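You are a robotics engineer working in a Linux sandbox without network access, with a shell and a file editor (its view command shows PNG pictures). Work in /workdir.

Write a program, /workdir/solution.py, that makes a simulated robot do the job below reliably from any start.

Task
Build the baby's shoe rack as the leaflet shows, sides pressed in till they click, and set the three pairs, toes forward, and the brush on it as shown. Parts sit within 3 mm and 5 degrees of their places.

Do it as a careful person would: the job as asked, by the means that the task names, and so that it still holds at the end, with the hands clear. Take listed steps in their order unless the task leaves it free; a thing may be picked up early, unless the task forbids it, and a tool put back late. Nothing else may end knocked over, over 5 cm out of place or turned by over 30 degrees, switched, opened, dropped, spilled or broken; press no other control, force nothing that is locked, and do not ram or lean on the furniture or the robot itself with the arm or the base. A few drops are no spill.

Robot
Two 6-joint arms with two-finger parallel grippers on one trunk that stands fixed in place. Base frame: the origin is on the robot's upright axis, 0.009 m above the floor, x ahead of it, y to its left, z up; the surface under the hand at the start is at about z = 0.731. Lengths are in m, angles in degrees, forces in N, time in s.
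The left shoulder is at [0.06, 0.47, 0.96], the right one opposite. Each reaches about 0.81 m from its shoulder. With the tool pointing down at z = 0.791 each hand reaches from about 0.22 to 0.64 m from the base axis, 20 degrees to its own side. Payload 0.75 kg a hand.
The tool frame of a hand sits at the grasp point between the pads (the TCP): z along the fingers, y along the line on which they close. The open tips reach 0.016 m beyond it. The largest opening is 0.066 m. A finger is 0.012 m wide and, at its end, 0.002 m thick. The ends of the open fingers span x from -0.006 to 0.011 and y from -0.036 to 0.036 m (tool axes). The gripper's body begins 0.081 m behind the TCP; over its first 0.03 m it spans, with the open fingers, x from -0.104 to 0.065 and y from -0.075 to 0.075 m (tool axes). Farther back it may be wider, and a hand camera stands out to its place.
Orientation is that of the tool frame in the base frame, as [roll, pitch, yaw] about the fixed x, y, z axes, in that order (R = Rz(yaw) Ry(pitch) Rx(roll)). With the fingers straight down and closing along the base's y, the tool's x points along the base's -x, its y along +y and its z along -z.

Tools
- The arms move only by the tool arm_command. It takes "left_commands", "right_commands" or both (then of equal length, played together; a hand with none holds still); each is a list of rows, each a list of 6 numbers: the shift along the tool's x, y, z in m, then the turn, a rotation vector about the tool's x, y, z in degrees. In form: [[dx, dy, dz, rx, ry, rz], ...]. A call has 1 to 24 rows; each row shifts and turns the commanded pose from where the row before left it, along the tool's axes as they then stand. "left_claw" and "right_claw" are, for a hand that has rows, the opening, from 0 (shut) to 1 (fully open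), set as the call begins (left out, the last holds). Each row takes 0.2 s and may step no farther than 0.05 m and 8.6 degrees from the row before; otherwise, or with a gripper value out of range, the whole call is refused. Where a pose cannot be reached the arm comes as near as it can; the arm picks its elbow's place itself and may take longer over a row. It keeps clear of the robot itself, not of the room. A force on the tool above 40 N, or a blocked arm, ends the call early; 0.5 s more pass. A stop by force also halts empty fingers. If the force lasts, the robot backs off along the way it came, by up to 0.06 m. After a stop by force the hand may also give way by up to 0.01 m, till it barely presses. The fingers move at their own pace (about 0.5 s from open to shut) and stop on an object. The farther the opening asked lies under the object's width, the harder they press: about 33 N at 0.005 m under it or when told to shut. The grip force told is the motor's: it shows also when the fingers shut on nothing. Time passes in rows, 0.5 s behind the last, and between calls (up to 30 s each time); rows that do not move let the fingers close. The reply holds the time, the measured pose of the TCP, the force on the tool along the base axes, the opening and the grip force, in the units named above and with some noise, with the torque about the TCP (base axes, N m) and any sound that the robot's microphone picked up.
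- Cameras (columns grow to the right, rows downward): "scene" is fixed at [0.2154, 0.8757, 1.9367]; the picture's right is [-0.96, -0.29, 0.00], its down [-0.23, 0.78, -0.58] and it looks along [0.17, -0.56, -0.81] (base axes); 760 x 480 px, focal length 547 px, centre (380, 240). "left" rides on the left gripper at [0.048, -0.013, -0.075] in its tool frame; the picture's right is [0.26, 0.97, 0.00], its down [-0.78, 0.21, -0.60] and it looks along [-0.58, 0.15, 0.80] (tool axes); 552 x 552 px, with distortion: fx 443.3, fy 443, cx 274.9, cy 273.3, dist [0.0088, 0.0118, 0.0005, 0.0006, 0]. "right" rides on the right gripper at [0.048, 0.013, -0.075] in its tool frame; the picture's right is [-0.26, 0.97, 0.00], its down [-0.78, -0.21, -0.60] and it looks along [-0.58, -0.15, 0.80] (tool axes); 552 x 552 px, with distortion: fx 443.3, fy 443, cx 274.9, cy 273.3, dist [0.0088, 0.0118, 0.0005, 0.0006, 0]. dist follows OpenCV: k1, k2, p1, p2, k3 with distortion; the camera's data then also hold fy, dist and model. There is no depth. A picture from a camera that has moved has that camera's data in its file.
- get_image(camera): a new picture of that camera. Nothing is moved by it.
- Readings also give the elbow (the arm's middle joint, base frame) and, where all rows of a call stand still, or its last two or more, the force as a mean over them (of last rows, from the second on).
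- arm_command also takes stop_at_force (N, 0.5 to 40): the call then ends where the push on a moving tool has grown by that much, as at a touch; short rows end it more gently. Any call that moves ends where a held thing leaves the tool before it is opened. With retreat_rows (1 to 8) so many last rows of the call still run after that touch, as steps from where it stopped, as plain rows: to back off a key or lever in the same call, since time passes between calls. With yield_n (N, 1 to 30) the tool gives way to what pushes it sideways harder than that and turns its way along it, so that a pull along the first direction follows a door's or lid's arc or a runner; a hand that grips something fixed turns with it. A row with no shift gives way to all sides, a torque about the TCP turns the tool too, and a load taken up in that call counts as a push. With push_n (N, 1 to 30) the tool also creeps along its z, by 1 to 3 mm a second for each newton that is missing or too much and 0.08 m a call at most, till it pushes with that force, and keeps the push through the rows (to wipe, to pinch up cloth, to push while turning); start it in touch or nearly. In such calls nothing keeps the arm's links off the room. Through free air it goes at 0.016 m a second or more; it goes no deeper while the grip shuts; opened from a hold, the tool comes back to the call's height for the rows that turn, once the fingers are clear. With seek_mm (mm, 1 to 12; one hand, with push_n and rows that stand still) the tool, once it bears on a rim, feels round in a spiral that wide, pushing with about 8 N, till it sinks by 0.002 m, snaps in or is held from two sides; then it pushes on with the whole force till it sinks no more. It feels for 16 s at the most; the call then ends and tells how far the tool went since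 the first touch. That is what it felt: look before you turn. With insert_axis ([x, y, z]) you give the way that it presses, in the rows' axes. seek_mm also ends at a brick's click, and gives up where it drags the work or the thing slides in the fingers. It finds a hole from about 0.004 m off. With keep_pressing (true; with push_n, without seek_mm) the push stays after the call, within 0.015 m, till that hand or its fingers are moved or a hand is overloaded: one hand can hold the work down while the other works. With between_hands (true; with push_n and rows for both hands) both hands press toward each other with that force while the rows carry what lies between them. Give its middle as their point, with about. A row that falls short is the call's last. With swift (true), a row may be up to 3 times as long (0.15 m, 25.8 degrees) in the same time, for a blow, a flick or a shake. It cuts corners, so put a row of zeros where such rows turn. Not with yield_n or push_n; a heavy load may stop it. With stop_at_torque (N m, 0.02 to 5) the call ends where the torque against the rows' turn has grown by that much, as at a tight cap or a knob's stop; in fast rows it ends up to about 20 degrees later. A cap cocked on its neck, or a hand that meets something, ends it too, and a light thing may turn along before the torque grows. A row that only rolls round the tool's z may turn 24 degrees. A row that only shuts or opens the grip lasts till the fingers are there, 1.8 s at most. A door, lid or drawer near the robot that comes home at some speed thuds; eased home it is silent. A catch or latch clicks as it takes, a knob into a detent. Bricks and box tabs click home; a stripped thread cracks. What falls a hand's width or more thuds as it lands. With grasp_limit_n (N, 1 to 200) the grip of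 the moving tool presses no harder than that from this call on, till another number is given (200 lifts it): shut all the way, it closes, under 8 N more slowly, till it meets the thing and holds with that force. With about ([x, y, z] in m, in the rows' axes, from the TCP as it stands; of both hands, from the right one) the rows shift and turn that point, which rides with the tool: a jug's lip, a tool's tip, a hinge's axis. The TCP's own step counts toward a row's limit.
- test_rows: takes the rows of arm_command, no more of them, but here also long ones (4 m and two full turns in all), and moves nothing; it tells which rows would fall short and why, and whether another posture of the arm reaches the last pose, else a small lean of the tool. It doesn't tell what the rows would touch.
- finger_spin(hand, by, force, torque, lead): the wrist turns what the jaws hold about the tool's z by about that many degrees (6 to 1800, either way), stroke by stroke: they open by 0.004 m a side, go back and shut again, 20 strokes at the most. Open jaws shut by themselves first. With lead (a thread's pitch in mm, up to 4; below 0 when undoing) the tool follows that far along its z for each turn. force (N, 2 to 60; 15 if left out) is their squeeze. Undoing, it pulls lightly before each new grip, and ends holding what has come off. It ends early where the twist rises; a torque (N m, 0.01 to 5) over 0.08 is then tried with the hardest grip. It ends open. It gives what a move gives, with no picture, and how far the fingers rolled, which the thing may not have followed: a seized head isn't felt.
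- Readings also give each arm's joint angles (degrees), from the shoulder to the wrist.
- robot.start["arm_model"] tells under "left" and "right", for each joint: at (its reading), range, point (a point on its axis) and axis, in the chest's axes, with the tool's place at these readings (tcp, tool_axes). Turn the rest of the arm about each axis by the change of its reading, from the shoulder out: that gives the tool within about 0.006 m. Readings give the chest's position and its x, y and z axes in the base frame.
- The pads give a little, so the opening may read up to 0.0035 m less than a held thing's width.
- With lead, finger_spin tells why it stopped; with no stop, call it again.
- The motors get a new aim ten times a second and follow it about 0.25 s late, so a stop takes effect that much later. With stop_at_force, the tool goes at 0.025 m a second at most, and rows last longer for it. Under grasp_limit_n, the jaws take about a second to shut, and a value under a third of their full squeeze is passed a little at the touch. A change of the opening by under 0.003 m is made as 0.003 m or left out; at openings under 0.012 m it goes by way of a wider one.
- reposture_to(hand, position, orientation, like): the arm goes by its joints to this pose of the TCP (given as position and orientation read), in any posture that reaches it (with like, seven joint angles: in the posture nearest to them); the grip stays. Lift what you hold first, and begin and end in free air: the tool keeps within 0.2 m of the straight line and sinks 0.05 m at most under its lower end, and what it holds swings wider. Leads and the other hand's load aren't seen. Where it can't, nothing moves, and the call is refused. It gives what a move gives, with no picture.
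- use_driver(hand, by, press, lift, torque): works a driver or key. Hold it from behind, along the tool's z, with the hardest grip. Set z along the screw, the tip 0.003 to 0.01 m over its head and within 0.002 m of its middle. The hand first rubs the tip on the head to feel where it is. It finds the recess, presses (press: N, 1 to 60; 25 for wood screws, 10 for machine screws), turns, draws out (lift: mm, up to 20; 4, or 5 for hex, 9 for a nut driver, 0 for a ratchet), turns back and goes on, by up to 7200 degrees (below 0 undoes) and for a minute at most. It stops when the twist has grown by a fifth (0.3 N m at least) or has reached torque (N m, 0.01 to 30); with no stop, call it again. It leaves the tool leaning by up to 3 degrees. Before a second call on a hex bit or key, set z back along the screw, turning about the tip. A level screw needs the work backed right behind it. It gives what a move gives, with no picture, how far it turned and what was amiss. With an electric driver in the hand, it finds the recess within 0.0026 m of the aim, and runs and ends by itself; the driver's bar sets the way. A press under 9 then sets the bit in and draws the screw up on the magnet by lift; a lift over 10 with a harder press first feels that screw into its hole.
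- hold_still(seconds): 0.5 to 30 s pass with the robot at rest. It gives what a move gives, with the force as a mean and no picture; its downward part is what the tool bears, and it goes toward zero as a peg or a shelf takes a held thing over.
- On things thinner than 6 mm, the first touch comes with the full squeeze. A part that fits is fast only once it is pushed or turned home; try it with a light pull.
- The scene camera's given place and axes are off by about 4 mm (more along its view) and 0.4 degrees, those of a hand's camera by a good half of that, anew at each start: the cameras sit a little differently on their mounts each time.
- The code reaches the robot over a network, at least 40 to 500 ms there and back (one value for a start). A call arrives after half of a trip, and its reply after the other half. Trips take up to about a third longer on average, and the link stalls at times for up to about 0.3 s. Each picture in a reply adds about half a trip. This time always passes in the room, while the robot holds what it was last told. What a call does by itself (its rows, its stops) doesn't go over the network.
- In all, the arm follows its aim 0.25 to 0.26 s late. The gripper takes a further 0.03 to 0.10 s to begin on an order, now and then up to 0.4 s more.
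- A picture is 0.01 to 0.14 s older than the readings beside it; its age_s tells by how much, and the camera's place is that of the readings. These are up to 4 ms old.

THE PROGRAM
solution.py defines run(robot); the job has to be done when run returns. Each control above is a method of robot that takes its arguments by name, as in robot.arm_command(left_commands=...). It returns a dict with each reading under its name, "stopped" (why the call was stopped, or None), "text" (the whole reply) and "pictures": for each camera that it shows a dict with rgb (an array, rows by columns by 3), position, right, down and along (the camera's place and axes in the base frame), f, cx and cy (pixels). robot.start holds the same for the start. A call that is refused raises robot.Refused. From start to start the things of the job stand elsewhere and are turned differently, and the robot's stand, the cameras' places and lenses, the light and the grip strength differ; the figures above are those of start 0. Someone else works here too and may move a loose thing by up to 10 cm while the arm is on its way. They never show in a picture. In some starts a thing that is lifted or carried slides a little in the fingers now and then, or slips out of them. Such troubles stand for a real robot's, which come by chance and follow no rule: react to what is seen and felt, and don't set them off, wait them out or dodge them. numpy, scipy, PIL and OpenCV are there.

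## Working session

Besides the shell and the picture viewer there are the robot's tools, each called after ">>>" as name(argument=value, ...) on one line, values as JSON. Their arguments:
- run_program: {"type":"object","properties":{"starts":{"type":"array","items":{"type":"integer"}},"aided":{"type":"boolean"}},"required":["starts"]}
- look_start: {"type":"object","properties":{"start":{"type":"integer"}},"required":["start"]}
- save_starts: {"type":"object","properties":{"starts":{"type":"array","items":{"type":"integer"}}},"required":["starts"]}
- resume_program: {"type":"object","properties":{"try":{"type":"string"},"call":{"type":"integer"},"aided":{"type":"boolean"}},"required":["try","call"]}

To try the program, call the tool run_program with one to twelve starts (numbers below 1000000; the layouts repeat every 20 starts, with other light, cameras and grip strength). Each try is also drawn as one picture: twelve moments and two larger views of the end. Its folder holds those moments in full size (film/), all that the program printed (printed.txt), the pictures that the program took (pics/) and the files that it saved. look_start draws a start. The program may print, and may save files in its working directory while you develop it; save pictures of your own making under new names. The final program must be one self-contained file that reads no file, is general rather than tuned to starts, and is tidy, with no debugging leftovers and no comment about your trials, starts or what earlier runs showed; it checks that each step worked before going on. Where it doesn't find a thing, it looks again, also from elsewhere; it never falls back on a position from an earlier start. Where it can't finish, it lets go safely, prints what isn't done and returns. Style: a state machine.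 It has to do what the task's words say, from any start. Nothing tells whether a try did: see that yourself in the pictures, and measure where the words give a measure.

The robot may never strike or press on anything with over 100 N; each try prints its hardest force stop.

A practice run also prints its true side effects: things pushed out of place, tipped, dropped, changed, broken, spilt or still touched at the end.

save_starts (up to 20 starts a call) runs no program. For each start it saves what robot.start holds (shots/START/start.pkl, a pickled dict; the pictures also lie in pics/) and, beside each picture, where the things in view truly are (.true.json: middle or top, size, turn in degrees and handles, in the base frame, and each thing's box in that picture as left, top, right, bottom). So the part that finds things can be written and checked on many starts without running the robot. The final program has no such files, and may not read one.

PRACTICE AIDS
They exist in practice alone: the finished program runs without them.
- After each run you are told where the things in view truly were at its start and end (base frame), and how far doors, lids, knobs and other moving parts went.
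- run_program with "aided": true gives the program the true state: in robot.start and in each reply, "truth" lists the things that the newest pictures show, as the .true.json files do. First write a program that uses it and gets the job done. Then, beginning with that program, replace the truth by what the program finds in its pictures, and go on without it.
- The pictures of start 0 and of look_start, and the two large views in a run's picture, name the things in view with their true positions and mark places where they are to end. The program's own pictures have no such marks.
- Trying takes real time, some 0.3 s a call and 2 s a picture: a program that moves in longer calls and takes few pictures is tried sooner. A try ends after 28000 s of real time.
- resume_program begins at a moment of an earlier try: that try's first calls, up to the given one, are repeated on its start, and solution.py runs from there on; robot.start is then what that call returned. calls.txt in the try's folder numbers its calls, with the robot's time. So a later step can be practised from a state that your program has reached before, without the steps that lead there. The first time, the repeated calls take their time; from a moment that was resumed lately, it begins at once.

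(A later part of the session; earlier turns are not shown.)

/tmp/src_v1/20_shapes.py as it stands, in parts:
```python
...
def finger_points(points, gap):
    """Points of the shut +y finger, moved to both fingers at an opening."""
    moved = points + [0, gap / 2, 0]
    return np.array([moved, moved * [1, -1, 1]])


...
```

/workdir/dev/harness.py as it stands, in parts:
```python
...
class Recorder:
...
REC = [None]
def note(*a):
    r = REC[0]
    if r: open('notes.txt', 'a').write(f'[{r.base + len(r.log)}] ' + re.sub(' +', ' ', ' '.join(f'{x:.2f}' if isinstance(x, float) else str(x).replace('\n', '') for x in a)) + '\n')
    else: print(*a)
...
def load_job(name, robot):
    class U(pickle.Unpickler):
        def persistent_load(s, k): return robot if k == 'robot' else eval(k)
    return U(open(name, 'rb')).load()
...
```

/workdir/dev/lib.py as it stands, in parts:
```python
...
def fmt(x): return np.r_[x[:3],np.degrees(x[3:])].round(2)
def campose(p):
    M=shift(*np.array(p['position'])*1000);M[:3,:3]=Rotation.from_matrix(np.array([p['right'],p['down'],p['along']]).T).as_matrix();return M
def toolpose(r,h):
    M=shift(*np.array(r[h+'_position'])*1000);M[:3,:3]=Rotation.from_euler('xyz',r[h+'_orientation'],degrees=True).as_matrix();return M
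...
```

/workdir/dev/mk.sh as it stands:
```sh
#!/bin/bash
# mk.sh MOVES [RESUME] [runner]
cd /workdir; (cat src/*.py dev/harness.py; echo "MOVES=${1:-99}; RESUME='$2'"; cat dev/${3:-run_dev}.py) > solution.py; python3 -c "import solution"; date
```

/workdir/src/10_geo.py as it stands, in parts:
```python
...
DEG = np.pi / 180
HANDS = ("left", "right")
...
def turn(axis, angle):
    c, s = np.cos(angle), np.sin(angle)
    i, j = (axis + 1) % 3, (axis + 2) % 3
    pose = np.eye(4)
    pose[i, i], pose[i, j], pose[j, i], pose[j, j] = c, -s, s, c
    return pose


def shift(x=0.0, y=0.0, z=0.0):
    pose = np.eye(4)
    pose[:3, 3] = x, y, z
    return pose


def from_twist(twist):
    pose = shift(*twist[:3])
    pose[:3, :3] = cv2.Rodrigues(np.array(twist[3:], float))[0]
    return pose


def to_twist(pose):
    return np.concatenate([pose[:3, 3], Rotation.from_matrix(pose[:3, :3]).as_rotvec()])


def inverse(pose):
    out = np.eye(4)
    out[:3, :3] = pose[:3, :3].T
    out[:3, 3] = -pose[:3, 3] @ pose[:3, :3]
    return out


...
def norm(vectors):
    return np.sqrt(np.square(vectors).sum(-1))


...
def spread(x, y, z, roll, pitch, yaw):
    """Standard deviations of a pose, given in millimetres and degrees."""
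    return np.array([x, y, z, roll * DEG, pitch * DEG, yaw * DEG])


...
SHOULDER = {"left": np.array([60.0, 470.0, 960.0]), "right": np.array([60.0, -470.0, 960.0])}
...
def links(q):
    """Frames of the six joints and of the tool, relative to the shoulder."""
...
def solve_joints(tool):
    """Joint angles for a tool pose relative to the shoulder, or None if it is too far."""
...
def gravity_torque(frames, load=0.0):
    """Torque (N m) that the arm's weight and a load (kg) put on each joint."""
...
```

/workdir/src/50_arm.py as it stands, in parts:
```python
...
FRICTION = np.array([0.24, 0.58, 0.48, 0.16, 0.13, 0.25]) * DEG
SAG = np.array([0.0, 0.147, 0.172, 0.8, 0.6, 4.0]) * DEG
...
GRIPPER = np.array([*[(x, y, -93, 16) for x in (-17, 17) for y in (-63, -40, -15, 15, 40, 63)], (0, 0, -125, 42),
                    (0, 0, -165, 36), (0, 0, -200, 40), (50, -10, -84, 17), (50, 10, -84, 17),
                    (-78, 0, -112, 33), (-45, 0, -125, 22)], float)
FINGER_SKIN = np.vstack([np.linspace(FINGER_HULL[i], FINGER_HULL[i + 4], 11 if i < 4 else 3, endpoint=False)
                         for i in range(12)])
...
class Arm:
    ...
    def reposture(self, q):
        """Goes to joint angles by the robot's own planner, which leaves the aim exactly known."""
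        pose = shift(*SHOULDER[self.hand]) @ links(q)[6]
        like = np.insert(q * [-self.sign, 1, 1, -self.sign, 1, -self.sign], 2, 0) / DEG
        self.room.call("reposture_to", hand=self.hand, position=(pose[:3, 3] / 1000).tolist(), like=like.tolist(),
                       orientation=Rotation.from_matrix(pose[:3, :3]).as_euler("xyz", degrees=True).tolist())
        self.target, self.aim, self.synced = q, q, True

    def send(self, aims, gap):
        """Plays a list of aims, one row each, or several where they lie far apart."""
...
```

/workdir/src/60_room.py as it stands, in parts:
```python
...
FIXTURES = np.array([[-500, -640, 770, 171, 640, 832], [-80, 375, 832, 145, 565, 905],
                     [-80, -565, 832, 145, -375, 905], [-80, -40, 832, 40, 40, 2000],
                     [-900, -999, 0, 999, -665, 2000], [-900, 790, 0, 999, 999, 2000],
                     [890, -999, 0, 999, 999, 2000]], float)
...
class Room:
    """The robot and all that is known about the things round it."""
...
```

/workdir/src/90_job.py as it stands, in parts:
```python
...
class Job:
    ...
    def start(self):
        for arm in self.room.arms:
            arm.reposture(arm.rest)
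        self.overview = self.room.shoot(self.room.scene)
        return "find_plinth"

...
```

View /tmp/a.png

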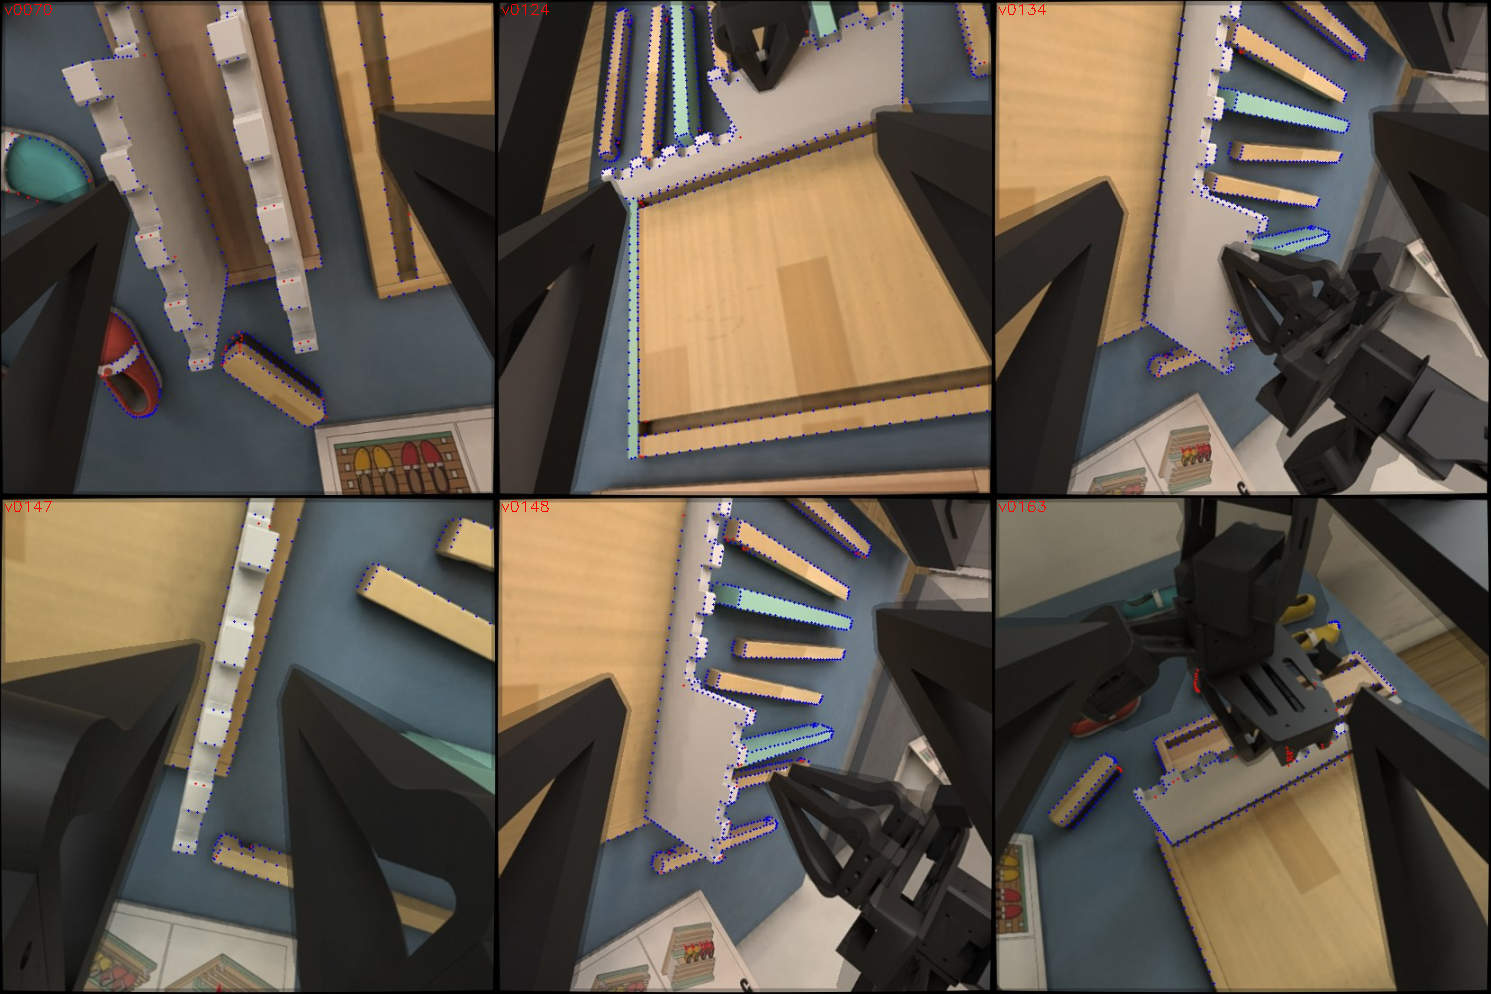

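>>> run_program(starts=[6])

```text
start 6: the program ran to its end; ended at 159 s after 422 calls; force stops 0; side effects: none; picture: runs/016_start6/film.png
truly, at the start (base frame, m): rack plinth middle [0.44, 0.016, 0.752], turned -81.0 degrees; rack slat middle [0.228, 0.302, 0.752], turned -85.0 degrees; rack slat middle [0.289, 0.282, 0.752], turned -86.0 degrees; rack slat middle [0.37, 0.336, 0.752], turned -82.0 degrees; heel rail middle [0.332, 0.286, 0.76], turned -83.0 degrees; rack slat middle [0.627, 0.303, 0.752], turned 88.0 degrees; rack slat middle [0.423, 0.309, 0.752], turned -91.0 degrees; rack slat middle [0.537, 0.352, 0.752], turned -88.0 degrees; heel rail middle [0.487, 0.358, 0.76], turned -83.0 degrees; pram shoe middle [0.629, -0.275, 0.758], turned 100.0 degrees; pram shoe middle [0.675, -0.382, 0.758], turned 106.0 degrees; pram shoe middle [0.35, -0.277, 0.758], turned 93.0 degrees; pram shoe middle [0.357, -0.355, 0.758], turned -96.0 degrees; pram shoe middle [0.524, -0.47, 0.758], turned 93.0 degrees; pram shoe middle [0.478, -0.297, 0.758], turned -22.0 degrees; small shoe brush middle [0.663, -0.162, 0.757], turned -51.0 degrees
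truly, at the end (base frame, m): rack plinth middle [0.44, 0.016, 0.752], turned -81.0 degrees; rack slat middle [0.228, 0.302, 0.752], turned -85.0 degrees; rack slat middle [0.289, 0.282, 0.752], turned -86.0 degrees; rack slat middle [0.37, 0.336, 0.752], turned -82.0 degrees; heel rail middle [0.332, 0.286, 0.76], turned -83.0 degrees; rack slat middle [0.627, 0.303, 0.752], turned 88.0 degrees; rack slat middle [0.423, 0.309, 0.752], turned -91.0 degrees; rack slat middle [0.537, 0.352, 0.752], turned -88.0 degrees; heel rail middle [0.487, 0.358, 0.76], turned -83.0 degrees; pram shoe middle [0.629, -0.275, 0.758], turned 100.0 degrees; pram shoe middle [0.675, -0.382, 0.758], turned 106.0 degrees; pram shoe middle [0.35, -0.277, 0.758], turned 93.0 degrees; pram shoe middle [0.357, -0.355, 0.758], turned -96.0 degrees; pram shoe middle [0.524, -0.47, 0.758], turned 93.0 degrees; pram shoe middle [0.478, -0.297, 0.758], turned -22.0 degrees; small shoe brush middle [0.663, -0.162, 0.757], turned -51.0 degrees
```

```bash
cd /workdir/dev; cat > v.py <<'E'
import sys,glob,cv2,numpy as np
# v.py RUN scale n n n ...
d=glob.glob(f'/workdir/runs/{sys.argv[1]}*')[0] if not glob.glob(f'/workdir/runs/{sys.argv[1]}') else f'/workdir/runs/{sys.argv[1]}';sc=float(sys.argv[2]);F={int(f[-8:-4]):f for f in glob.glob(d+'/v*.jpg')};ims=[]
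for n in map(int,sys.argv[3:]):
    k=min(F,key=lambda k:abs(k-n));im=cv2.imread(F[k]);im=cv2.resize(im,(552,552*im.shape[0]//im.shape[1]));im=np.pad(im,((0,552-im.shape[0]),(0,0),(0,0)));cv2.putText(im,str(k),(5,25),0,.9,(0,0,255),2);ims.append(im)
c=min(len(ims),3 if len(ims)!=4 else 2) if len(ims)<7 else 4
while len(ims)%c: ims.append(ims[0]*0)
cv2.imwrite('/tmp/a.png',cv2.resize(np.vstack([np.hstack(ims[i:i+c]) for i in range(0,len(ims),c)]),None,fx=sc,fy=sc,interpolation=cv2.INTER_AREA))
E
python3 v.py 015 .7 186 189 191 194 367 371
cat > j1.py <<'E'
from lib import *
d=glob.glob(f'/workdir/runs/{sys.argv[1]}')[0];L=pickle.load(open(d+'/log.pkl','rb'));aim={};base=0
if L[0][0]!='reposture_to':
    f=sorted(glob.glob(d+'/job0*.pkl'))[0];base=int(f[-8:-4]);J=load_job(f,None)
    for a in J.room.arms: aim[a.hand]=shift(*SHOULDER[a.hand])@links(a.aim)[6]
for i,(n,k,r) in enumerate(L,base+1):
    if n=='reposture_to':
        M=shift(*np.array(k['position'])*1e3);M[:3,:3]=Rotation.from_euler('xyz',k['orientation'],degrees=True).as_matrix();aim[k['hand']]=M
    if n=='arm_command':
        h='left' if 'left_commands' in k else 'right'
        for row in k[h+'_commands']: aim[h]=aim[h]@from_twist(np.array(row)*spread(1000,1000,1000,1,1,1))
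        qa=solve_joints(shift(*-SHOULDER[h])@aim[h]);q=solve_joints(shift(*-SHOULDER[h])@toolpose(r,h))
        if any(int(a)<=i<=int(b) for a,b in (x.split('-') for x in sys.argv[2:])): print(i,h[0],len(k[h+'_commands']),'q',np.degrees(q).round(2),'aim-q+sag',np.degrees(qa-q+SAG*gravity_torque(links(q),.03)).round(2),r[h+'_contact_force'],r[h+'_finger_gap'])
E
python3 j1.py 015_start6 362-369
python3 - <<'E'
from lib import *
B=pickle.load(open('/workdir/runs/016_start6/body.pkl','rb'))
import collections
print(collections.Counter(re.sub(r'[-\d.]+','#',b[4])[:150] for b in B).most_common(5))
hit=np.array(['body' in b[4] for b in B]);d=np.array([b[3] for b in B])
for lo in range(-5,45,5): m=(d>=lo)&(d<lo+5);print(lo,m.sum(),hit[m].sum(),end=' | ')
E
```

```text
362 l 4 q [-12.16  54.38  55.85 -10.99  62.37 -96.15] aim-q+sag [ 0.13  1.43 -0.96 -0.46  0.84  0.42] [-0.7, 0.9, 1.0] 0.0259
363 l 9 q [-12.37  54.69  55.43 -10.74  62.56 -96.47] aim-q+sag [ 0.03  1.12 -0.55 -0.71  0.66  0.73] [0.8, -0.1, 0.5] 0.0259
364 l 9 q [-12.24  54.73  55.76 -11.19  62.61 -96.01] aim-q+sag [-0.08  1.34 -1.31 -0.56  1.17  0.66] [0.4, -0.5, 0.6] 0.0259
365 l 9 q [-12.33  55.21  54.45 -11.21  64.05 -95.93] aim-q+sag [-0.05  0.98 -0.17 -0.47 -0.02  0.55] [0.0, 0.0, 0.6] 0.0259
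366 l 9 q [-12.34  54.74  55.56 -11.19  62.73 -95.84] aim-q+sag [-0.05  1.33 -1.03 -0.42  0.89  0.39] [-0.4, 0.7, 1.0] 0.0259
368 l 6 q [-12.37  56.81  55.97 -11.54  61.28 -95.38] aim-q+sag [-0.02  1.3  -1.24 -0.28  0.12  0.36] [-5.0, 1.2, 2.6] 0.0263
369 l 4 q [-12.38  56.9   55.79 -11.49  60.88 -95.32] aim-q+sag [-0.02  1.21 -1.06 -0.34  0.52  0.3 ] [-0.7, 0.0, 1.1] 0.0152
[('every row is in reach', 239), ("left hand would fall short: row # (row #: the arm would meet the robot's body; short by # m and # degrees; no clear posture reaches the last pose from", 110), ("right hand would fall short: row # (row #: the arm would meet the robot's body; short by # m and # degrees; no clear posture reaches the last pose fro", 50), ('left hand would fall short: row # (row #: joint # at its end (# is at the shoulder); short by # m and # degrees; another posture of the arm reaches th', 9), ('left hand would fall short: row # (row #: joint # at its end (# is at the shoulder); short by # m and # degrees; no clear posture reaches the last pos', 4)]
-5 49 47 | 0 36 31 | 5 46 28 | 10 47 20 | 15 39 10 | 20 53 8 | 25 48 8 | 30 38 5 | 35 37 5 | 40 27 0 | 
```

View /tmp/a.png

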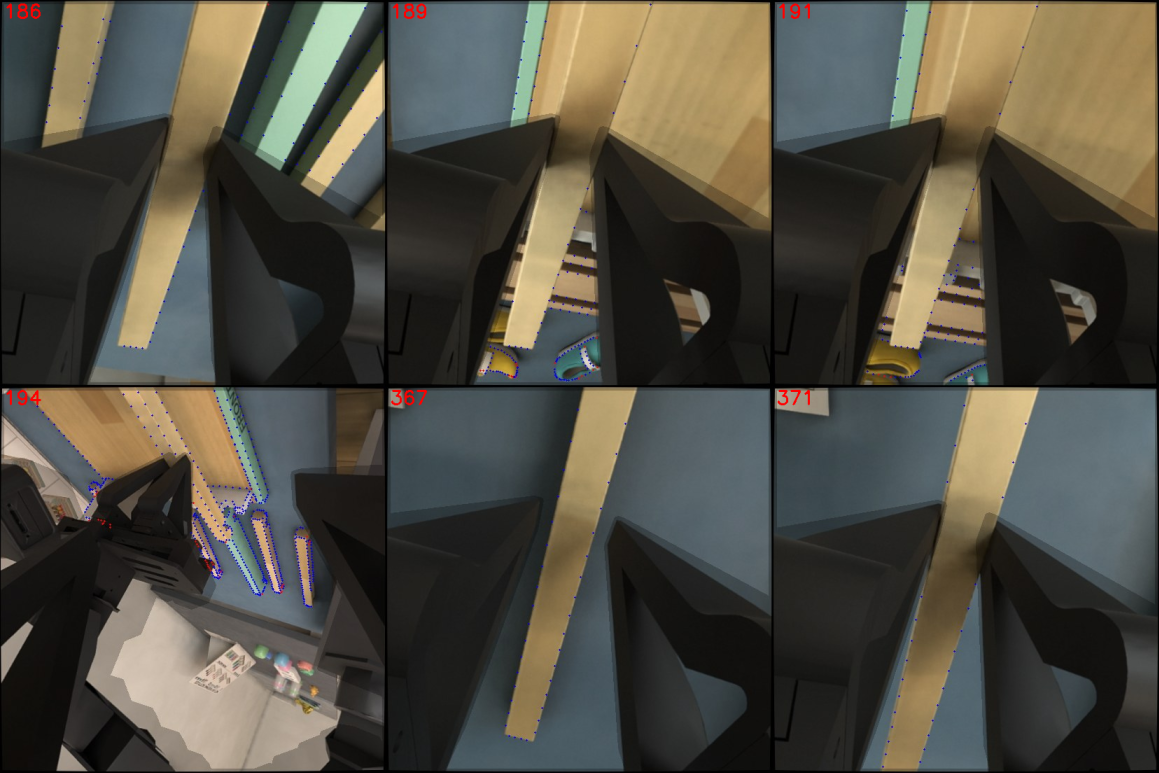

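```bash
cd /workdir/dev; cat > run_ik.py <<'E'
def run(robot):
    rec = REC[0] = Recorder(robot); R = Room(rec); a = R.arms[0]
    a.reposture(a.rest)
    q0 = np.array([-5, 42, 55, -10, 70, -90]) * DEG; P = links(q0)[6]
    J = lambda x=0, y=0, z=0, r=0: solve_joints(shift(x, y, z) @ P @ turn(2, r * DEG))
    a.reposture(q0)
    def go(tag, path):
        a.send(path, None); e = np.degrees(a.aim - a.tool.q + SAG * gravity_torque(links(a.tool.q)))
        note(tag, e[[1, 2, 4]], (links(a.tool.q)[6] - links(a.aim)[6])[[0, 2], 3])
    for i in range(4): go('A1', [q0])
    for i in range(3): go('A8', [q0] * 8)
    for i in range(1, 11): go('Bout', [J(.4 * i)] * 2)
    for i in range(9, -1, -1): go('Bin', [J(.4 * i)] * 2)
    for i in range(1, 9): go('C', [J(z=-2 * i)] * 2)
    for i in range(1, 7): go('C5', [J(z=-16 - 5 * i)] * 2)
    back = J(z=10) - q0; back = np.where(back < 0, -1, 1) * np.maximum(np.abs(back), 0.55 * DEG); back += 2 * np.sign(back) * FRICTION; note(np.degrees(back))
    for i in range(6): go('D', [q0 + s * back for s in (1, 1, 1, .25, .13, .04, 0, 0, 0)])
    for i in range(5): go('E', [q0 + s * back for s in (1, 1, 1, 0, 0, 0)])
    for i in range(5): go('F', [q0 + s * back + [0, 0, 0, 0, 0, w * DEG] for s, w in zip((1, 1, 1, .25, .13, .04, 0, 0, 0, 0), (3, 6, 9, 7.5, 6, 4.5, 3, 1.5, 0, 0))])
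E
./mk.sh 0 "" run_ik
```

```text
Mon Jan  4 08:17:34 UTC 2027
```

>>> run_program(starts=[6])

```text
start 6: the program ran to its end; ended at 101 s after 59 calls; force stops 0; side effects: none; picture: runs/017_start6/film.png
truly, at the start (base frame, m): rack plinth middle [0.44, 0.016, 0.752], turned -81.0 degrees; rack slat middle [0.228, 0.302, 0.752], turned -85.0 degrees; rack slat middle [0.289, 0.282, 0.752], turned -86.0 degrees; rack slat middle [0.37, 0.336, 0.752], turned -82.0 degrees; heel rail middle [0.332, 0.286, 0.76], turned -83.0 degrees; rack slat middle [0.627, 0.303, 0.752], turned 88.0 degrees; rack slat middle [0.423, 0.309, 0.752], turned -91.0 degrees; rack slat middle [0.537, 0.352, 0.752], turned -88.0 degrees; heel rail middle [0.487, 0.358, 0.76], turned -83.0 degrees; pram shoe middle [0.629, -0.275, 0.758], turned 100.0 degrees; pram shoe middle [0.675, -0.382, 0.758], turned 106.0 degrees; pram shoe middle [0.35, -0.277, 0.758], turned 93.0 degrees; pram shoe middle [0.357, -0.355, 0.758], turned -96.0 degrees; pram shoe middle [0.524, -0.47, 0.758], turned 93.0 degrees; pram shoe middle [0.478, -0.297, 0.758], turned -22.0 degrees; small shoe brush middle [0.663, -0.162, 0.757], turned -51.0 degrees
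truly, at the end (base frame, m): rack plinth middle [0.44, 0.016, 0.752], turned -81.0 degrees; rack slat middle [0.228, 0.302, 0.752], turned -85.0 degrees; rack slat middle [0.289, 0.282, 0.752], turned -86.0 degrees; rack slat middle [0.37, 0.336, 0.752], turned -82.0 degrees; heel rail middle [0.332, 0.286, 0.76], turned -83.0 degrees; rack slat middle [0.627, 0.303, 0.752], turned 88.0 degrees; rack slat middle [0.423, 0.309, 0.752], turned -91.0 degrees; rack slat middle [0.537, 0.352, 0.752], turned -88.0 degrees; heel rail middle [0.487, 0.358, 0.76], turned -83.0 degrees; pram shoe middle [0.629, -0.275, 0.758], turned 100.0 degrees; pram shoe middle [0.675, -0.382, 0.758], turned 106.0 degrees; pram shoe middle [0.35, -0.277, 0.758], turned 93.0 degrees; pram shoe middle [0.357, -0.355, 0.758], turned -96.0 degrees; pram shoe middle [0.524, -0.47, 0.758], turned 93.0 degrees; pram shoe middle [0.478, -0.297, 0.758], turned -22.0 degrees; small shoe brush middle [0.663, -0.162, 0.757], turned -51.0 degrees
```

```bash
cd /workdir; cut -d' ' -f2- runs/017_start6/notes.txt | paste - - 
```

```text
A1 [ 0.86 -0.85 0.3 ] [ -5.45 -12.28]	A1 [ 0.86 -0.85 0.3 ] [ -5.45 -12.28]
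A1 [ 0.86 -0.85 0.3 ] [ -5.45 -12.28]	A1 [ 0.86 -0.85 0.3 ] [ -5.45 -12.28]
A8 [ 0.86 -0.85 0.3 ] [ -5.45 -12.28]	A8 [ 0.86 -0.85 0.3 ] [ -5.45 -12.28]
A8 [ 0.86 -0.85 0.3 ] [ -5.45 -12.28]	Bout [ 0.97 -1.05 0.39] [ -5.85 -12.28]
Bout [ 1.08 -1.24 0.47] [ -6.25 -12.28]	Bout [ 0.82 -0.73 0.43] [ -4.55 -11.98]
Bout [ 0.93 -0.93 0.52] [ -4.95 -11.98]	Bout [ 1.04 -1.13 0.61] [ -5.35 -11.98]
Bout [ 0.94 -0.83 0.41] [ -4.85 -11.38]	Bout [ 0.92 -0.94 0.57] [ -4.85 -12.18]
Bout [ 0.86 -0.78 0.47] [ -4.55 -11.98]	Bout [ 0.55 -0.13 0.03] [ -3.75 -11.68]
Bout [ 0.58 -0.18 0.03] [ -3.85 -11.58]	Bin [ 0.48 0.02 -0.06] [ -3.45 -11.58]
Bin [ 0.36 0.23 -0.15] [ -3.05 -11.58]	Bin [ 0.25 0.42 -0.22] [ -2.65 -11.68]
Bin [ 0.14 0.62 -0.31] [ -2.25 -11.68]	Bin [ 0.17 0.59 -0.12] [ -1.65 -11.38]
Bin [ 0.06 0.79 -0.21] [ -1.25 -11.38]	Bin [-0.13 0.69 -0.21] [ -1.85 -13.88]
Bin [-0.18 0.19 0.05] [ -3.05 -17.18]	Bin [-0.29 0.38 -0.04] [ -2.65 -17.18]
Bin [-0.4 0.58 -0.13] [ -2.25 -17.18]	C [-0.23 0.26 0.01] [ -2.95 -17.18]
C [-0.2 0.33 -0.05] [ -2.95 -16.68]	C [-0.06 0.39 0.05] [ -2.25 -14.78]
C [0.01 0.15 0.13] [ -2.95 -15.38]	C [ 0.06 0.48 -0.14] [ -2.45 -13.18]
C [ 0.15 0.46 -0.12] [ -2.35 -12.28]	C [ 0.23 0.52 -0.13] [ -2.15 -11.18]
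C [ 0.38 0.56 -0.13] [-1.75 -9.38]	C5 [ 0.63 0.43 -0.05] [-1.85 -7.58]
C5 [0.86 0.18 0.08] [-2.25 -6.58]	C5 [ 0.67 0.54 -0.07] [-1.55 -6.58]
C5 [0.81 0.26 0.03] [-2.25 -6.58]	C5 [0.85 0.24 0.12] [-2.05 -6.28]
C5 [ 0.7 0.5 -0.09] [-1.85 -6.48]	[-1.03 -1.71 -2.35 0.87 1.91 -1.05]
D [0.98 0. 0.36] [-2.35 -6.28]	D [0.83 0.21 0.3 ] [-1.65 -6.58]
D [0.77 0.13 0.41] [-1.75 -7.58]	D [ 0.41 0.48 -0.19] [-2.65 -9.48]
D [0.43 0.06 0.14] [ -3.35 -11.68]	D [0.43 0. 0. ] [ -4.15 -12.08]
E [ 0.57 0.97 -0.47] [-1.65 -5.38]	E [0.51 0.4 0.02] [-2.15 -8.78]
E [ 0.47 0.78 -0.04] [-0.85 -7.08]	E [ 0.48 0.81 -0.18] [-1.15 -6.98]
E [ 0.52 0.69 -0.05] [-1.25 -7.08]	F [ 0.4 0.4 -0.16] [ -2.95 -10.08]
F [0.46 0.11 0.42] [ -2.05 -10.88]	F [0.46 0.17 0.36] [ -1.95 -10.48]
F [0.41 0.13 0. ] [ -3.35 -11.58]	F [0.48 0.06 0.22] [ -2.85 -11.08]
```

```bash
cd /workdir/dev; cat > run_ik.py <<'E'
def run(robot):
    rec = REC[0] = Recorder(robot); R = Room(rec); a = R.arms[0]
    a.reposture(a.rest)
    q0 = np.array([-5, 42, 55, -10, 70, -90]) * DEG; P = links(q0)[6]
    J = lambda x=0, y=0, z=0, r=0: solve_joints(shift(x, y, z) @ P @ turn(2, r * DEG))
    a.reposture(q0)
    def go(tag, path):
        t = rec.t
        for q in path: a.reposture(q)
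        e = np.degrees(a.aim - a.tool.q + SAG * gravity_torque(links(a.tool.q)))
        note(tag, e[[1, 2, 4]], (links(a.tool.q)[6] - links(a.aim)[6])[:3, 3], f'{rec.t - t:.1f}')
    for i in range(1, 11): go('Bout', [J(.4 * i)])
    for i in range(1, 9): go('C5', [J(4, z= - 5 * i)])
    back = J(z=10) - q0; back = np.where(back < 0, -1, 1) * np.maximum(np.abs(back), 0.55 * DEG); back += 2 * np.sign(back) * FRICTION
    for i in range(8): go('D', [q0 + back, q0])
    for i in range(4): go('E', [q0 + 1.5 * back, q0 + .2 * back, q0])
    for i in range(4):
        a.send([q0 + 1.5 * back] * 2, None); go('F', [q0])
    a.send([q0] * 2, None); go('Z', [])
    note(rec.log[-2][2]['text'])
E
./mk.sh 0 "" run_ik
```

```text
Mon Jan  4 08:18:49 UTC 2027
```

>>> run_program(starts=[6])

```text
start 6: the program ran to its end; ended at 68 s after 57 calls; force stops 0; side effects: none; picture: runs/018_start6/film.png
truly, at the start (base frame, m): rack plinth middle [0.44, 0.016, 0.752], turned -81.0 degrees; rack slat middle [0.228, 0.302, 0.752], turned -85.0 degrees; rack slat middle [0.289, 0.282, 0.752], turned -86.0 degrees; rack slat middle [0.37, 0.336, 0.752], turned -82.0 degrees; heel rail middle [0.332, 0.286, 0.76], turned -83.0 degrees; rack slat middle [0.627, 0.303, 0.752], turned 88.0 degrees; rack slat middle [0.423, 0.309, 0.752], turned -91.0 degrees; rack slat middle [0.537, 0.352, 0.752], turned -88.0 degrees; heel rail middle [0.487, 0.358, 0.76], turned -83.0 degrees; pram shoe middle [0.629, -0.275, 0.758], turned 100.0 degrees; pram shoe middle [0.675, -0.382, 0.758], turned 106.0 degrees; pram shoe middle [0.35, -0.277, 0.758], turned 93.0 degrees; pram shoe middle [0.357, -0.355, 0.758], turned -96.0 degrees; pram shoe middle [0.524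, -0.47, 0.758], turned 93.0 degrees; pram shoe middle [0.478, -0.297, 0.758], turned -22.0 degrees; small shoe brush middle [0.663, -0.162, 0.757], turned -51.0 degrees
truly, at the end (base frame, m): rack plinth middle [0.44, 0.016, 0.752], turned -81.0 degrees; rack slat middle [0.228, 0.302, 0.752], turned -85.0 degrees; rack slat middle [0.289, 0.282, 0.752], turned -86.0 degrees; rack slat middle [0.37, 0.336, 0.752], turned -82.0 degrees; heel rail middle [0.332, 0.286, 0.76], turned -83.0 degrees; rack slat middle [0.627, 0.303, 0.752], turned 88.0 degrees; rack slat middle [0.423, 0.309, 0.752], turned -91.0 degrees; rack slat middle [0.537, 0.352, 0.752], turned -88.0 degrees; heel rail middle [0.487, 0.358, 0.76], turned -83.0 degrees; pram shoe middle [0.629, -0.275, 0.758], turned 100.0 degrees; pram shoe middle [0.675, -0.382, 0.758], turned 106.0 degrees; pram shoe middle [0.35, -0.277, 0.758], turned 93.0 degrees; pram shoe middle [0.357, -0.355, 0.758], turned -96.0 degrees; pram shoe middle [0.524, -0.47, 0.758], turned 93.0 degrees; pram shoe middle [0.478, -0.297, 0.758], turned -22.0 degrees; small shoe brush middle [0.663, -0.162, 0.757], turned -51.0 degrees
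```

```bash
cd /workdir; cut -d' ' -f2- runs/018_start6/notes.txt | paste - - | cut -c1-700
```

```text
Bout [ 0.97 -1.05 0.39] [ -5.85 1.41 -12.28] 1.1	Bout [ 0.73 -0.52 0.31] [ -4.15 1.31 -11.78] 1.1
Bout [ 0.84 -0.7 0.39] [ -4.55 1.31 -11.68] 1.0	Bout [ 0.95 -0.9 0.47] [ -4.95 1.31 -11.68] 1.1
Bout [ 0.88 -0.7 0.35] [ -4.65 1.01 -11.28] 1.1	Bout [ 0.99 -0.9 0.44] [ -5.05 1.01 -11.28] 1.1
Bout [ 0.93 -0.78 0.4 ] [ -4.75 1.01 -11.28] 1.1	Bout [ 0.89 -0.81 0.46] [ -4.65 1.11 -11.78] 1.2
Bout [ 1. -1.01 0.55] [ -5.05 1.11 -11.78] 1.1	Bout [ 0.76 -0.63 0.4 ] [ -4.25 0.91 -12.08] 1.0
C5 [ 0.78 -0.03 0.22] [-2.55 0.91 -8.58] 1.1	C5 [ 1.03 -0.19 0.45] [-2.25 0.71 -6.78] 1.1
C5 [ 0.63 0.58 -0.2 ] [-1.75 0.81 -6.88] 1.1	C5 [ 0.56 0.82 -0.34] [-1.35 1.11 -6.38] 1.1
C5 [ 0.66 0.67 -0.18] [-1.35 1.11 -6.08] 1.0	C5 [ 0.74 0.42 -0.12] [-2.15 1.41 -6.68] 1.1
C5 [ 0.54 0.82 -0.29] [-1.35 1.21 -6.58] 1.1	C5 [ 0.41 0.81 -0.36] [-1.85 1.31 -7.98] 1.1
D [ 0.82 0.39 -0.08] [-2.25 -1.79 -5.98] 2.3	D [ 0.66 0.63 -0.26] [-2.05 -2.19 -6.28] 2.3
D [ 0.87 -0.01 0.36] [-2.35 -2.09 -7.38] 2.3	D [0.82 0.24 0.15] [-2.05 -2.29 -6.48] 2.2
D [0.92 0.15 0.16] [-2.35 -2.29 -6.08] 2.2	D [0.85 0.13 0.19] [-2.25 -1.59 -6.78] 2.3
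D [ 0.79 0.42 -0.06] [-2.05 -1.89 -5.98] 2.2	D [ 0.54 0.85 -0.45] [-1.85 -1.79 -6.28] 2.3
E [0.79 0.26 0.07] [-2.35 -2.89 -6.68] 3.3	E [ 0.47 0.65 -0.3 ] [-2.25 -2.29 -7.98] 3.4
E [0.82 0.35 0.04] [-2.05 -2.39 -5.98] 3.3	E [0.9 0.09 0.23] [-2.35 -2.19 -6.58] 3.5
F [ 0.77 0.31 -0. ] [-2.15 -1.19 -6.68] 1.2	F [ 0.73 0.43 -0.15] [-2.15 -0.59 -6.58] 1.1
F [0.74 0.38 0.08] [-1.65 -1.09 -6.58] 1.1	F [ 0.71 0.48 -0.12] [-2.05 -1.29 -6.58] 1.1
Z [ 0.7 0.44 -0.06] [-2.05 -1.39 -6.98] 0.0	t: 66.8left_position: [0.6409, 0.385, 0.9082]left_orientation: [-168.1, -9.6, -93.3]left_contact_force: [1.1, 0.5, 0.9]left_moment: [-0.01, 0.03, 0.0]left_finger_gap: 0.0659left_finger_force: 0.1left_joint angles: [5.3, 42.5, 0.0, 55.2, 9.6, 70.2, 90.6]left_elbow: [0.3049, 0.4469, 1.1411]right_position: [0.2719, -0.0985, 1.0765]right_orientation: [-179.0, -0.6, -179.8]right_contact_force: [1.5, 0.0, -0.1]right_moment: [-0.06, -0.02, 0.01]right_finger_gap: 0.0659right_finger_force: 0.0right_joint angles: [60.3, 14.9, 0.0, 67.2, 0.1, 99.1, 60.0]right_elbow: [0.1271, -0.3531, 1.2352]chest position: [0.0001, -0.0, 0.9601]chest axes: [[1.0, 0.0, 0.0], [
```

```bash
cd /workdir/dev; python3 - <<'E'
from lib import *
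for run,rg in(('018',range(21,37,2)),('017',range(43,59))):
  L=pickle.load(open(f'/workdir/runs/{run}_start6/log.pkl','rb'))
  for i in rg:
    r=L[i][2];q=np.degrees(solve_joints(shift(*-SHOULDER['left'])@toolpose(r,'left')));j=np.delete(r['left_joint angles'],2)*[-1,1,1,-1,1,-1]
    print(i,j,(q-j).round(2),r['left_position'],r['left_orientation'])
L=pickle.load(open(f'/workdir/runs/015_start6/log.pkl','rb'));D=[];E=[];F=[]
for n,k,r in L:
    for h in HANDS:
        if h in r['pictures']:
            st=pickle.load(open('/workdir/shots/6/start.pkl','rb')) if not D else st
            M=inverse(toolpose(st,h))@campose(st['pictures'][h]);T=campose(r['pictures'][h])@inverse(M);s=1 if h=='left' else -1
            j=np.delete(r[h+'_joint angles'],2)*[-s,1,1,-s,1,-s]
            if h=='left':
              D.append(fmt(to_twist(inverse(toolpose(r,h))@T)));E.append(np.degrees(solve_joints(shift(*-SHOULDER[h])@T))-j);F.append(np.degrees(solve_joints(shift(*-SHOULDER[h])@toolpose(r,h)))-j)
print('cam vs reading',np.std(D,0));print('cam q vs joints',np.std(E,0));print('pose q vs joints',np.std(F,0))
E
```

```text
Traceback (most recent call last):
  File "<stdin>", line 3, in <module>
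FileNotFoundError: [Errno 2] No such file or directory: '/workdir/runs/018_start6/log.pkl'
```

```bash
cd /workdir/dev; python3 - <<'E'
from lib import *
L=pickle.load(open(f'/workdir/runs/015_start6/log.pkl','rb'));D=[];E=[];F=[]
for i in range(362,372):
    r=L[i-174][2];q=np.degrees(solve_joints(shift(*-SHOULDER['left'])@toolpose(r,'left')));j=np.delete(r['left_joint angles'],2)*[-1,1,1,-1,1,-1]
    print(i,L[i-174][0],j,(q-j).round(2),r['left_position'],r['left_orientation'],r['right_position'],r['right_orientation'],r['right_joint angles'])
st=pickle.load(open('/workdir/shots/6/start.pkl','rb'))
for n,k,r in L:
    for h in HANDS[:1]:
        if h in r['pictures']:
            M=inverse(toolpose(st,h))@campose(st['pictures'][h]);T=campose(r['pictures'][h])@inverse(M);s=1 if h=='left' else -1
            j=np.delete(r[h+'_joint angles'],2)*[-s,1,1,-s,1,-s]
            D.append(fmt(to_twist(inverse(toolpose(r,h))@T)));E.append(np.degrees(solve_joints(shift(*-SHOULDER[h])@T))-j);F.append(np.degrees(solve_joints(shift(*-SHOULDER[h])@toolpose(r,h)))-j)
print('cam vs reading',np.std(D,0));print('cam q vs joints',np.std(E,0));print('pose q vs joints',np.std(F,0))
E
```

```text
362 arm_command [-12.2  54.3  55.9 -11.1  62.3 -96.1] [ 0.04  0.08 -0.05  0.11  0.07 -0.05] [0.6266, 0.3134, 0.7876] [-174.1, -11.0, -92.1] [0.3807, -0.0453, 1.049] [148.0, -46.6, 77.0] [60.0, 6.3, 0.0, 100.4, -43.5, 28.3, -152.5]
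363 arm_command [-12.3  54.7  55.4 -10.8  62.6 -96.4] [-0.07 -0.01  0.03  0.06 -0.04 -0.07] [0.6267, 0.3119, 0.7864] [-174.2, -10.8, -92.1] [0.3807, -0.0453, 1.049] [148.0, -46.6, 77.0] [60.0, 6.3, 0.0, 100.4, -43.5, 28.3, -152.5]
364 arm_command [-12.2  54.7  55.8 -11.2  62.5 -95.9] [-0.04  0.03 -0.04  0.01  0.11 -0.11] [0.6249, 0.3122, 0.7845] [-174.6, -11.1, -92.2] [0.3807, -0.0453, 1.049] [148.0, -46.6, 77.0] [60.0, 6.3, 0.0, 100.4, -43.5, 28.3, -152.5]
365 arm_command [-12.4  55.2  54.5 -11.2  64.  -96. ] [ 0.07  0.01 -0.05 -0.01  0.05  0.07] [0.6249, 0.3108, 0.786] [-175.2, -11.1, -92.5] [0.3807, -0.0453, 1.049] [148.0, -46.6, 77.0] [60.0, 6.3, 0.0, 100.4, -43.5, 28.3, -152.5]
366 arm_command [-12.4  54.7  55.7 -11.2  62.6 -95.8] [ 0.06  0.04 -0.14  0.01  0.13 -0.04] [0.6252, 0.3111, 0.7854] [-174.5, -11.1, -92.5] [0.3807, -0.0453, 1.049] [148.0, -46.6, 77.0] [60.0, 6.3, 0.0, 100.4, -43.5, 28.3, -152.5]Traceback (most recent call last):
  File "<stdin>", line 4, in <module>
  File "/workdir/dev/lib.py", line 8, in toolpose
    M=shift(*np.array(r[h+'_position'])*1000);M[:3,:3]=Rotation.from_euler('xyz',r[h+'_orientation'],degrees=True).as_matrix();return M
                      ~^^^^^^^^^^^^^^^
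KeyError: 'left_position'
```

```bash
cd /workdir/dev; cat > b1.py <<'E'
from lib import *
from scipy.optimize import minimize
B=pickle.load(open('/workdir/runs/016_start6/body.pkl','rb'))
import collections
print(collections.Counter(re.findall(r'row \d+',b[4])[0] for b in B if 'body' in b[4]))
B=[b for b in B if 'every row' in b[4] or "(row 8: the arm would meet" in b[4]]
hit=np.array(['body' in b[4] for b in B]);P=np.array([b[1] for b in B])
def bd(p,box):
    e=np.abs(p-(box[:3]+box[3:])/2)-(box[3:]-box[:3])/2;return norm(np.maximum(e,0))+np.minimum(e.max(-1),0)
W=lambda pts:np.einsum('nij,kj->nki',P[:,:3,:3],pts)+P[:,None,:3,3]
d=bd(W(GRIPPER[:,:3]),FIXTURES[0])-GRIPPER[:,3];df=bd(W(np.vstack(finger_points(FINGER_SKIN,66))),FIXTURES[0]).min(1)
for i in np.flatnonzero(hit&(d.min(1)>16)): print(B[i][0][0],P[i,:3,3].round(),np.degrees(B[i][2]).round(),'d',d[i].min().round(),GRIPPER[d[i].argmin()],'fing',df[i].round(),'toolaxes.x',P[i,0,:3].round(1),re.findall(r'short by [\d.]+',B[i][4])[0])
print('free & close')
for i in np.flatnonzero(~hit&(d.min(1)<6)): print(B[i][0][0],P[i,:3,3].round(),'d',d[i].min().round(),GRIPPER[d[i].argmin()],'fing',df[i].round(),P[i,0,:3].round(1))
E
python3 b1.py
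```

```text
Counter({'row 8': 162})
l [249. 444. 796.] [-21.   0. 153.  25.  32. 112.] d 30.0 [ -78.    0. -112.   33.] fing 33.0 toolaxes.x [0.9 0.4 0. ] short by 0.003
r [ 227. -435.  793.] [ 34.   9. 147. -26.  47. 134.] d 30.0 [ 50. -10. -84.  17.] fing -0.0 toolaxes.x [-0.2  1.  -0.1] short by 0.017
l [220. 471. 782.] [  3.  -1. 160.  -5.  22.  91.] d 27.0 [ 17. -63. -93.  16.] fing -9.0 toolaxes.x [-0.1  1.  -0. ] short by 0.054
l [226. 202. 784.] [ -54.   16.  129.  -12.   34. -132.] d 32.0 [-17.  63. -93.  16.] fing 1.0 toolaxes.x [-0.  -1.  -0.1] short by 0.021
r [ 218. -471.  794.] [ 11.   8. 147. -12.  48. -72.] d 52.0 [-17.  63. -93.  16.] fing 5.0 toolaxes.x [ 0.1 -0.9 -0.3] short by 0.013
r [ 229. -282.  798.] [ 62.  20. 126. -20.  60. 154.] d 19.0 [ 50. -10. -84.  17.] fing -5.0 toolaxes.x [-0.2  1.   0.1] short by 0.024
l [200. 444. 763.] [ -7.  17. 146.  -4.  43.  80.] d 29.0 [-17. -63. -93.  16.] fing -9.0 toolaxes.x [-0.1  0.9 -0.4] short by 0.073
l [222. 382. 790.] [-11.   6. 150. -26.  38.  62.] d 33.0 [ 50. -10. -84.  17.] fing 8.0 toolaxes.x [-0.6  0.7 -0.2] short by 0.003
l [232. 428. 798.] [-35.   4. 151.  30.  41.  34.] d 30.0 [-17. -63. -93.  16.] fing 2.0 toolaxes.x [0.1 1.  0. ] short by 0.015
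l [201. 196. 789.] [-66.  29. 109.   6.  68.  90.] d 19.0 [ -78.    0. -112.   33.] fing 1.0 toolaxes.x [ 0.9  0.3 -0.1] short by 0.013
l [208. 383. 795.] [-16.   2. 153. -20.  37.  84.] d 38.0 [ 50. -10. -84.  17.] fing -10.0 toolaxes.x [-0.1  1.  -0.2] short by 0.05
l [220. 348. 794.] [ -33.    8.  142.   -7.   44. -116.] d 52.0 [ 17.  63. -93.  16.] fing 3.0 toolaxes.x [-0.  -1.  -0.3] short by 0.011
l [221. 178. 778.] [-43.  21. 134. -67.  35.  94.] d 25.0 [ 17. -63. -93.  16.] fing 2.0 toolaxes.x [-0.3  0.9 -0.3] short by 0.021
r [ 218. -209.  797.] [  46.   10.  142.   56.   24. -165.] d 20.0 [-17.  63. -93.  16.] fing 8.0 toolaxes.x [ 0.9 -0.4 -0.1] short by 0.005
l [203. 275. 793.] [-56.   5. 146.   7.  26. -64.] d 24.0 [ 50.  10. -84.  17.] fing 3.0 toolaxes.x [-1.  -0.   0.1] short by 0.006
l [201. 286. 757.] [-39.  21. 136. -23.  42.  66.] d 20.0 [ 17. -63. -93.  16.] fing -10.0 toolaxes.x [-0.1  0.9 -0.4] short by 0.081
l [212. 177. 771.] [ -44.   26.  125.  -49.   45. -104.] d 32.0 [-17.  63. -93.  16.] fing 2.0 toolaxes.x [ 0.2 -0.9 -0.4] short by 0.033
r [ 218. -253.  767.] [ 45.  23. 126.  15.  50. 126.] d 32.0 [ 17. -63. -93.  16.] fing 6.0 toolaxes.x [ 0.   0.9 -0.4] short by 0.014
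r [ 213. -314.  775.] [ 38.   6. 153.  29.  19. 107.] d 18.0 [-17. -40. -93.  16.] fing -16.0 toolaxes.x [ 0.1  1.  -0. ] short by 0.055
r [ 203. -231.  797.] [ 38.  16. 136.  46.  45. 100.] d 37.0 [ -78.    0. -112.   33.] fing -8.0 toolaxes.x [ 0.2  0.9 -0.4] short by 0.039
l [218. 248. 800.] [-31.  10. 151. -83.  33. 136.] d 24.0 [ 17. -63. -93.  16.] fing -6.0 toolaxes.x [-0.   1.  -0.1] short by 0.029
l [210. 311. 793.] [ -41.   -1.  157.  -27.   13. -102.] d 25.0 [-17.  63. -93.  16.] fing -16.0 toolaxes.x [-0.1 -1.   0.1] short by 0.048
r [ 238. -449.  789.] [ 23.  -2. 161. -44.  21. 151.] d 16.0 [ 17. -63. -93.  16.] fing 1.0 toolaxes.x [-0.   1.   0.2] short by 0.046
l [224. 284. 779.] [-50.  21. 126.   1.  55.  30.] d 25.0 [-17. -63. -93.  16.] fing 5.0 toolaxes.x [-0.1  1.  -0.2] short by 0.011
l [207. 423. 786.] [-31.  13. 145.  14.  49.  63.] d 19.0 [ -78.    0. -112.   33.] fing -9.0 toolaxes.x [ 0.3  0.9 -0.3] short by 0.048
l [212. 346. 800.] [ -38.    1.  149.   -2.   36. -119.] d 43.0 [ 50.  10. -84.  17.] fing -8.0 toolaxes.x [-0.1 -1.  -0.1] short by 0.038
l [224. 357. 791.] [-24.  -1. 158. -34.  20. 106.] d 26.0 [ 17. -63. -93.  16.] fing -5.0 toolaxes.x [0.1 1.  0. ] short by 0.028
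l [222. 471. 783.] [ 19.   9. 150. -23.  41. -35.] d 23.0 [-17.  63. -93.  16.] fing 0.0 toolaxes.x [-0.2 -1.  -0.2] short by 0.023
l [238. 436. 783.] [ -4.  -2. 162. -28.  12. -92.] d 19.0 [-17.  63. -93.  16.] fing 0.0 toolaxes.x [ 0.4 -0.9  0.1] short by 0.039
l [206. 357. 782.] [ -36.   15.  139.   -2.   50. -126.] d 37.0 [ 17.  63. -93.  16.] fing -6.0 toolaxes.x [-0.  -0.9 -0.3] short by 0.058
r [ 216. -166.  795.] [  41.   21.  135.   76.   42. -103.] d 28.0 [ 50.  10. -84.  17.] fing -0.0 toolaxes.x [-0.3 -0.9 -0.3] short by 0.025
l [207. 339. 797.] [-54.  20. 131.  14.  64.  18.] d 18.0 [-17. -63. -93.  16.] fing -12.0 toolaxes.x [-0.1  1.  -0.1] short by 0.048
r [ 228. -384.  773.] [ 32.  10. 147.  -8.  35. -50.] d 22.0 [-17.  63. -93.  16.] fing 6.0 toolaxes.x [-0.  -1.  -0.1] short by 0.017
l [209. 380. 793.] [ -5.   8. 151. -35.  43. -66.] d 39.0 [-17.  40. -93.  16.] fing -6.0 toolaxes.x [ 0.1 -1.  -0.3] short by 0.045
r [ 213. -215.  779.] [ 44.  20. 129.  33.  43. -68.] d 39.0 [ 17.  63. -93.  16.] fing -0.0 toolaxes.x [-0.1 -0.9 -0.3] short by 0.036
l [204. 355. 797.] [-49.   8. 144.  14.  47.  35.] d 21.0 [ -78.    0. -112.   33.] fing -17.0 toolaxes.x [ 0.1  1.  -0.1] short by 0.053
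l [208. 178. 780.] [-54.  16. 136. -47.  21.  86.] d 17.0 [ 17. -40. -93.  16.] fing -15.0 toolaxes.x [ 0.1  1.  -0.1] short by 0.056
r [ 202. -255.  790.] [ 62.   6. 147. -20.  20.   2.] d 16.0 [ 50.  10. -84.  17.] fing -27.0 toolaxes.x [-0.2 -1.   0.2] short by 0.064
r [ 216. -268.  772.] [ 48.  25. 123.   7.  58. -42.] d 29.0 [-17.  63. -93.  16.] fing 4.0 toolaxes.x [-0.  -0.9 -0.4] short by 0.022
l [224. 450. 781.] [-33.  20. 143.  27.  54.  48.] d 21.0 [-17. -63. -93.  16.] fing 3.0 toolaxes.x [ 0.3  0.9 -0.2] short by 0.02
l [209. 279. 775.] [-41.  18. 134. -19.  45.  59.] d 37.0 [-17. -63. -93.  16.] fing -4.0 toolaxes.x [-0.1  0.9 -0.3] short by 0.051
r [ 203. -480.  758.] [  4.  19. 145.  -8.  44. 132.] d 23.0 [-17. -63. -93.  16.] fing -5.0 toolaxes.x [ 0.4  0.8 -0.5] short by 0.069
l [204. 412. 770.] [ -7.  20. 142. -15.  50.  53.] d 31.0 [ 50. -10. -84.  17.] fing -1.0 toolaxes.x [-0.6  0.6 -0.5] short by 0.055
l [205. 471. 767.] [  1.   8. 155.  -1.  29.  90.] d 21.0 [ 17. -40. -93.  16.] fing -13.0 toolaxes.x [-0.   1.  -0.2] short by 0.068
l [211. 152. 771.] [-62.  26. 116.  -6.  44.  27.] d 21.0 [-17. -40. -93.  16.] fing -13.0 toolaxes.x [-0.1  1.  -0.1] short by 0.057
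l [217. 160. 782.] [ -58.   24.  116.  -12.   46. -140.] d 37.0 [ 17.  63. -93.  16.] fing -3.0 toolaxes.x [ 0.  -1.  -0.2] short by 0.033
l [227. 297. 776.] [ -51.   12.  141.   12.   32. -143.] d 17.0 [ 17.  63. -93.  16.] fing -5.0 toolaxes.x [-0.1 -1.   0. ] short by 0.036
l [209. 264. 787.] [-41.  14. 137. -26.  41.  43.] d 33.0 [ 50. -10. -84.  17.] fing -6.0 toolaxes.x [-0.5  0.8 -0.3] short by 0.049
r [ 210. -466.  791.] [ 10.   5. 151. -10.  42. 107.] d 44.0 [ 50. -10. -84.  17.] fing -5.0 toolaxes.x [-0.   1.  -0.3] short by 0.045
r [ 212. -228.  787.] [ 55.  20. 124.   5.  50. -45.] d 38.0 [-17.  40. -93.  16.] fing -8.0 toolaxes.x [ 0.1 -1.  -0.2] short by 0.04
free & close
l [299. 237. 791.] d 4.0 [ -78.    0. -112.   33.] fing 61.0 [0.7 0.5 0.5]
l [289. 162. 770.] d 5.0 [-17.  63. -93.  16.] fing 41.0 [ 0.2 -0.9  0.4]
l [262. 160. 766.] d 5.0 [ 17.  63. -93.  16.] fing 30.0 [-0.  -1.   0.1]
l [273. 155. 776.] d 6.0 [ 17.  63. -93.  16.] fing 33.0 [-0.1 -1.   0.2]
l [280. 310. 765.] d 3.0 [-17. -63. -93.  16.] fing 37.0 [0.  0.9 0.3]
```

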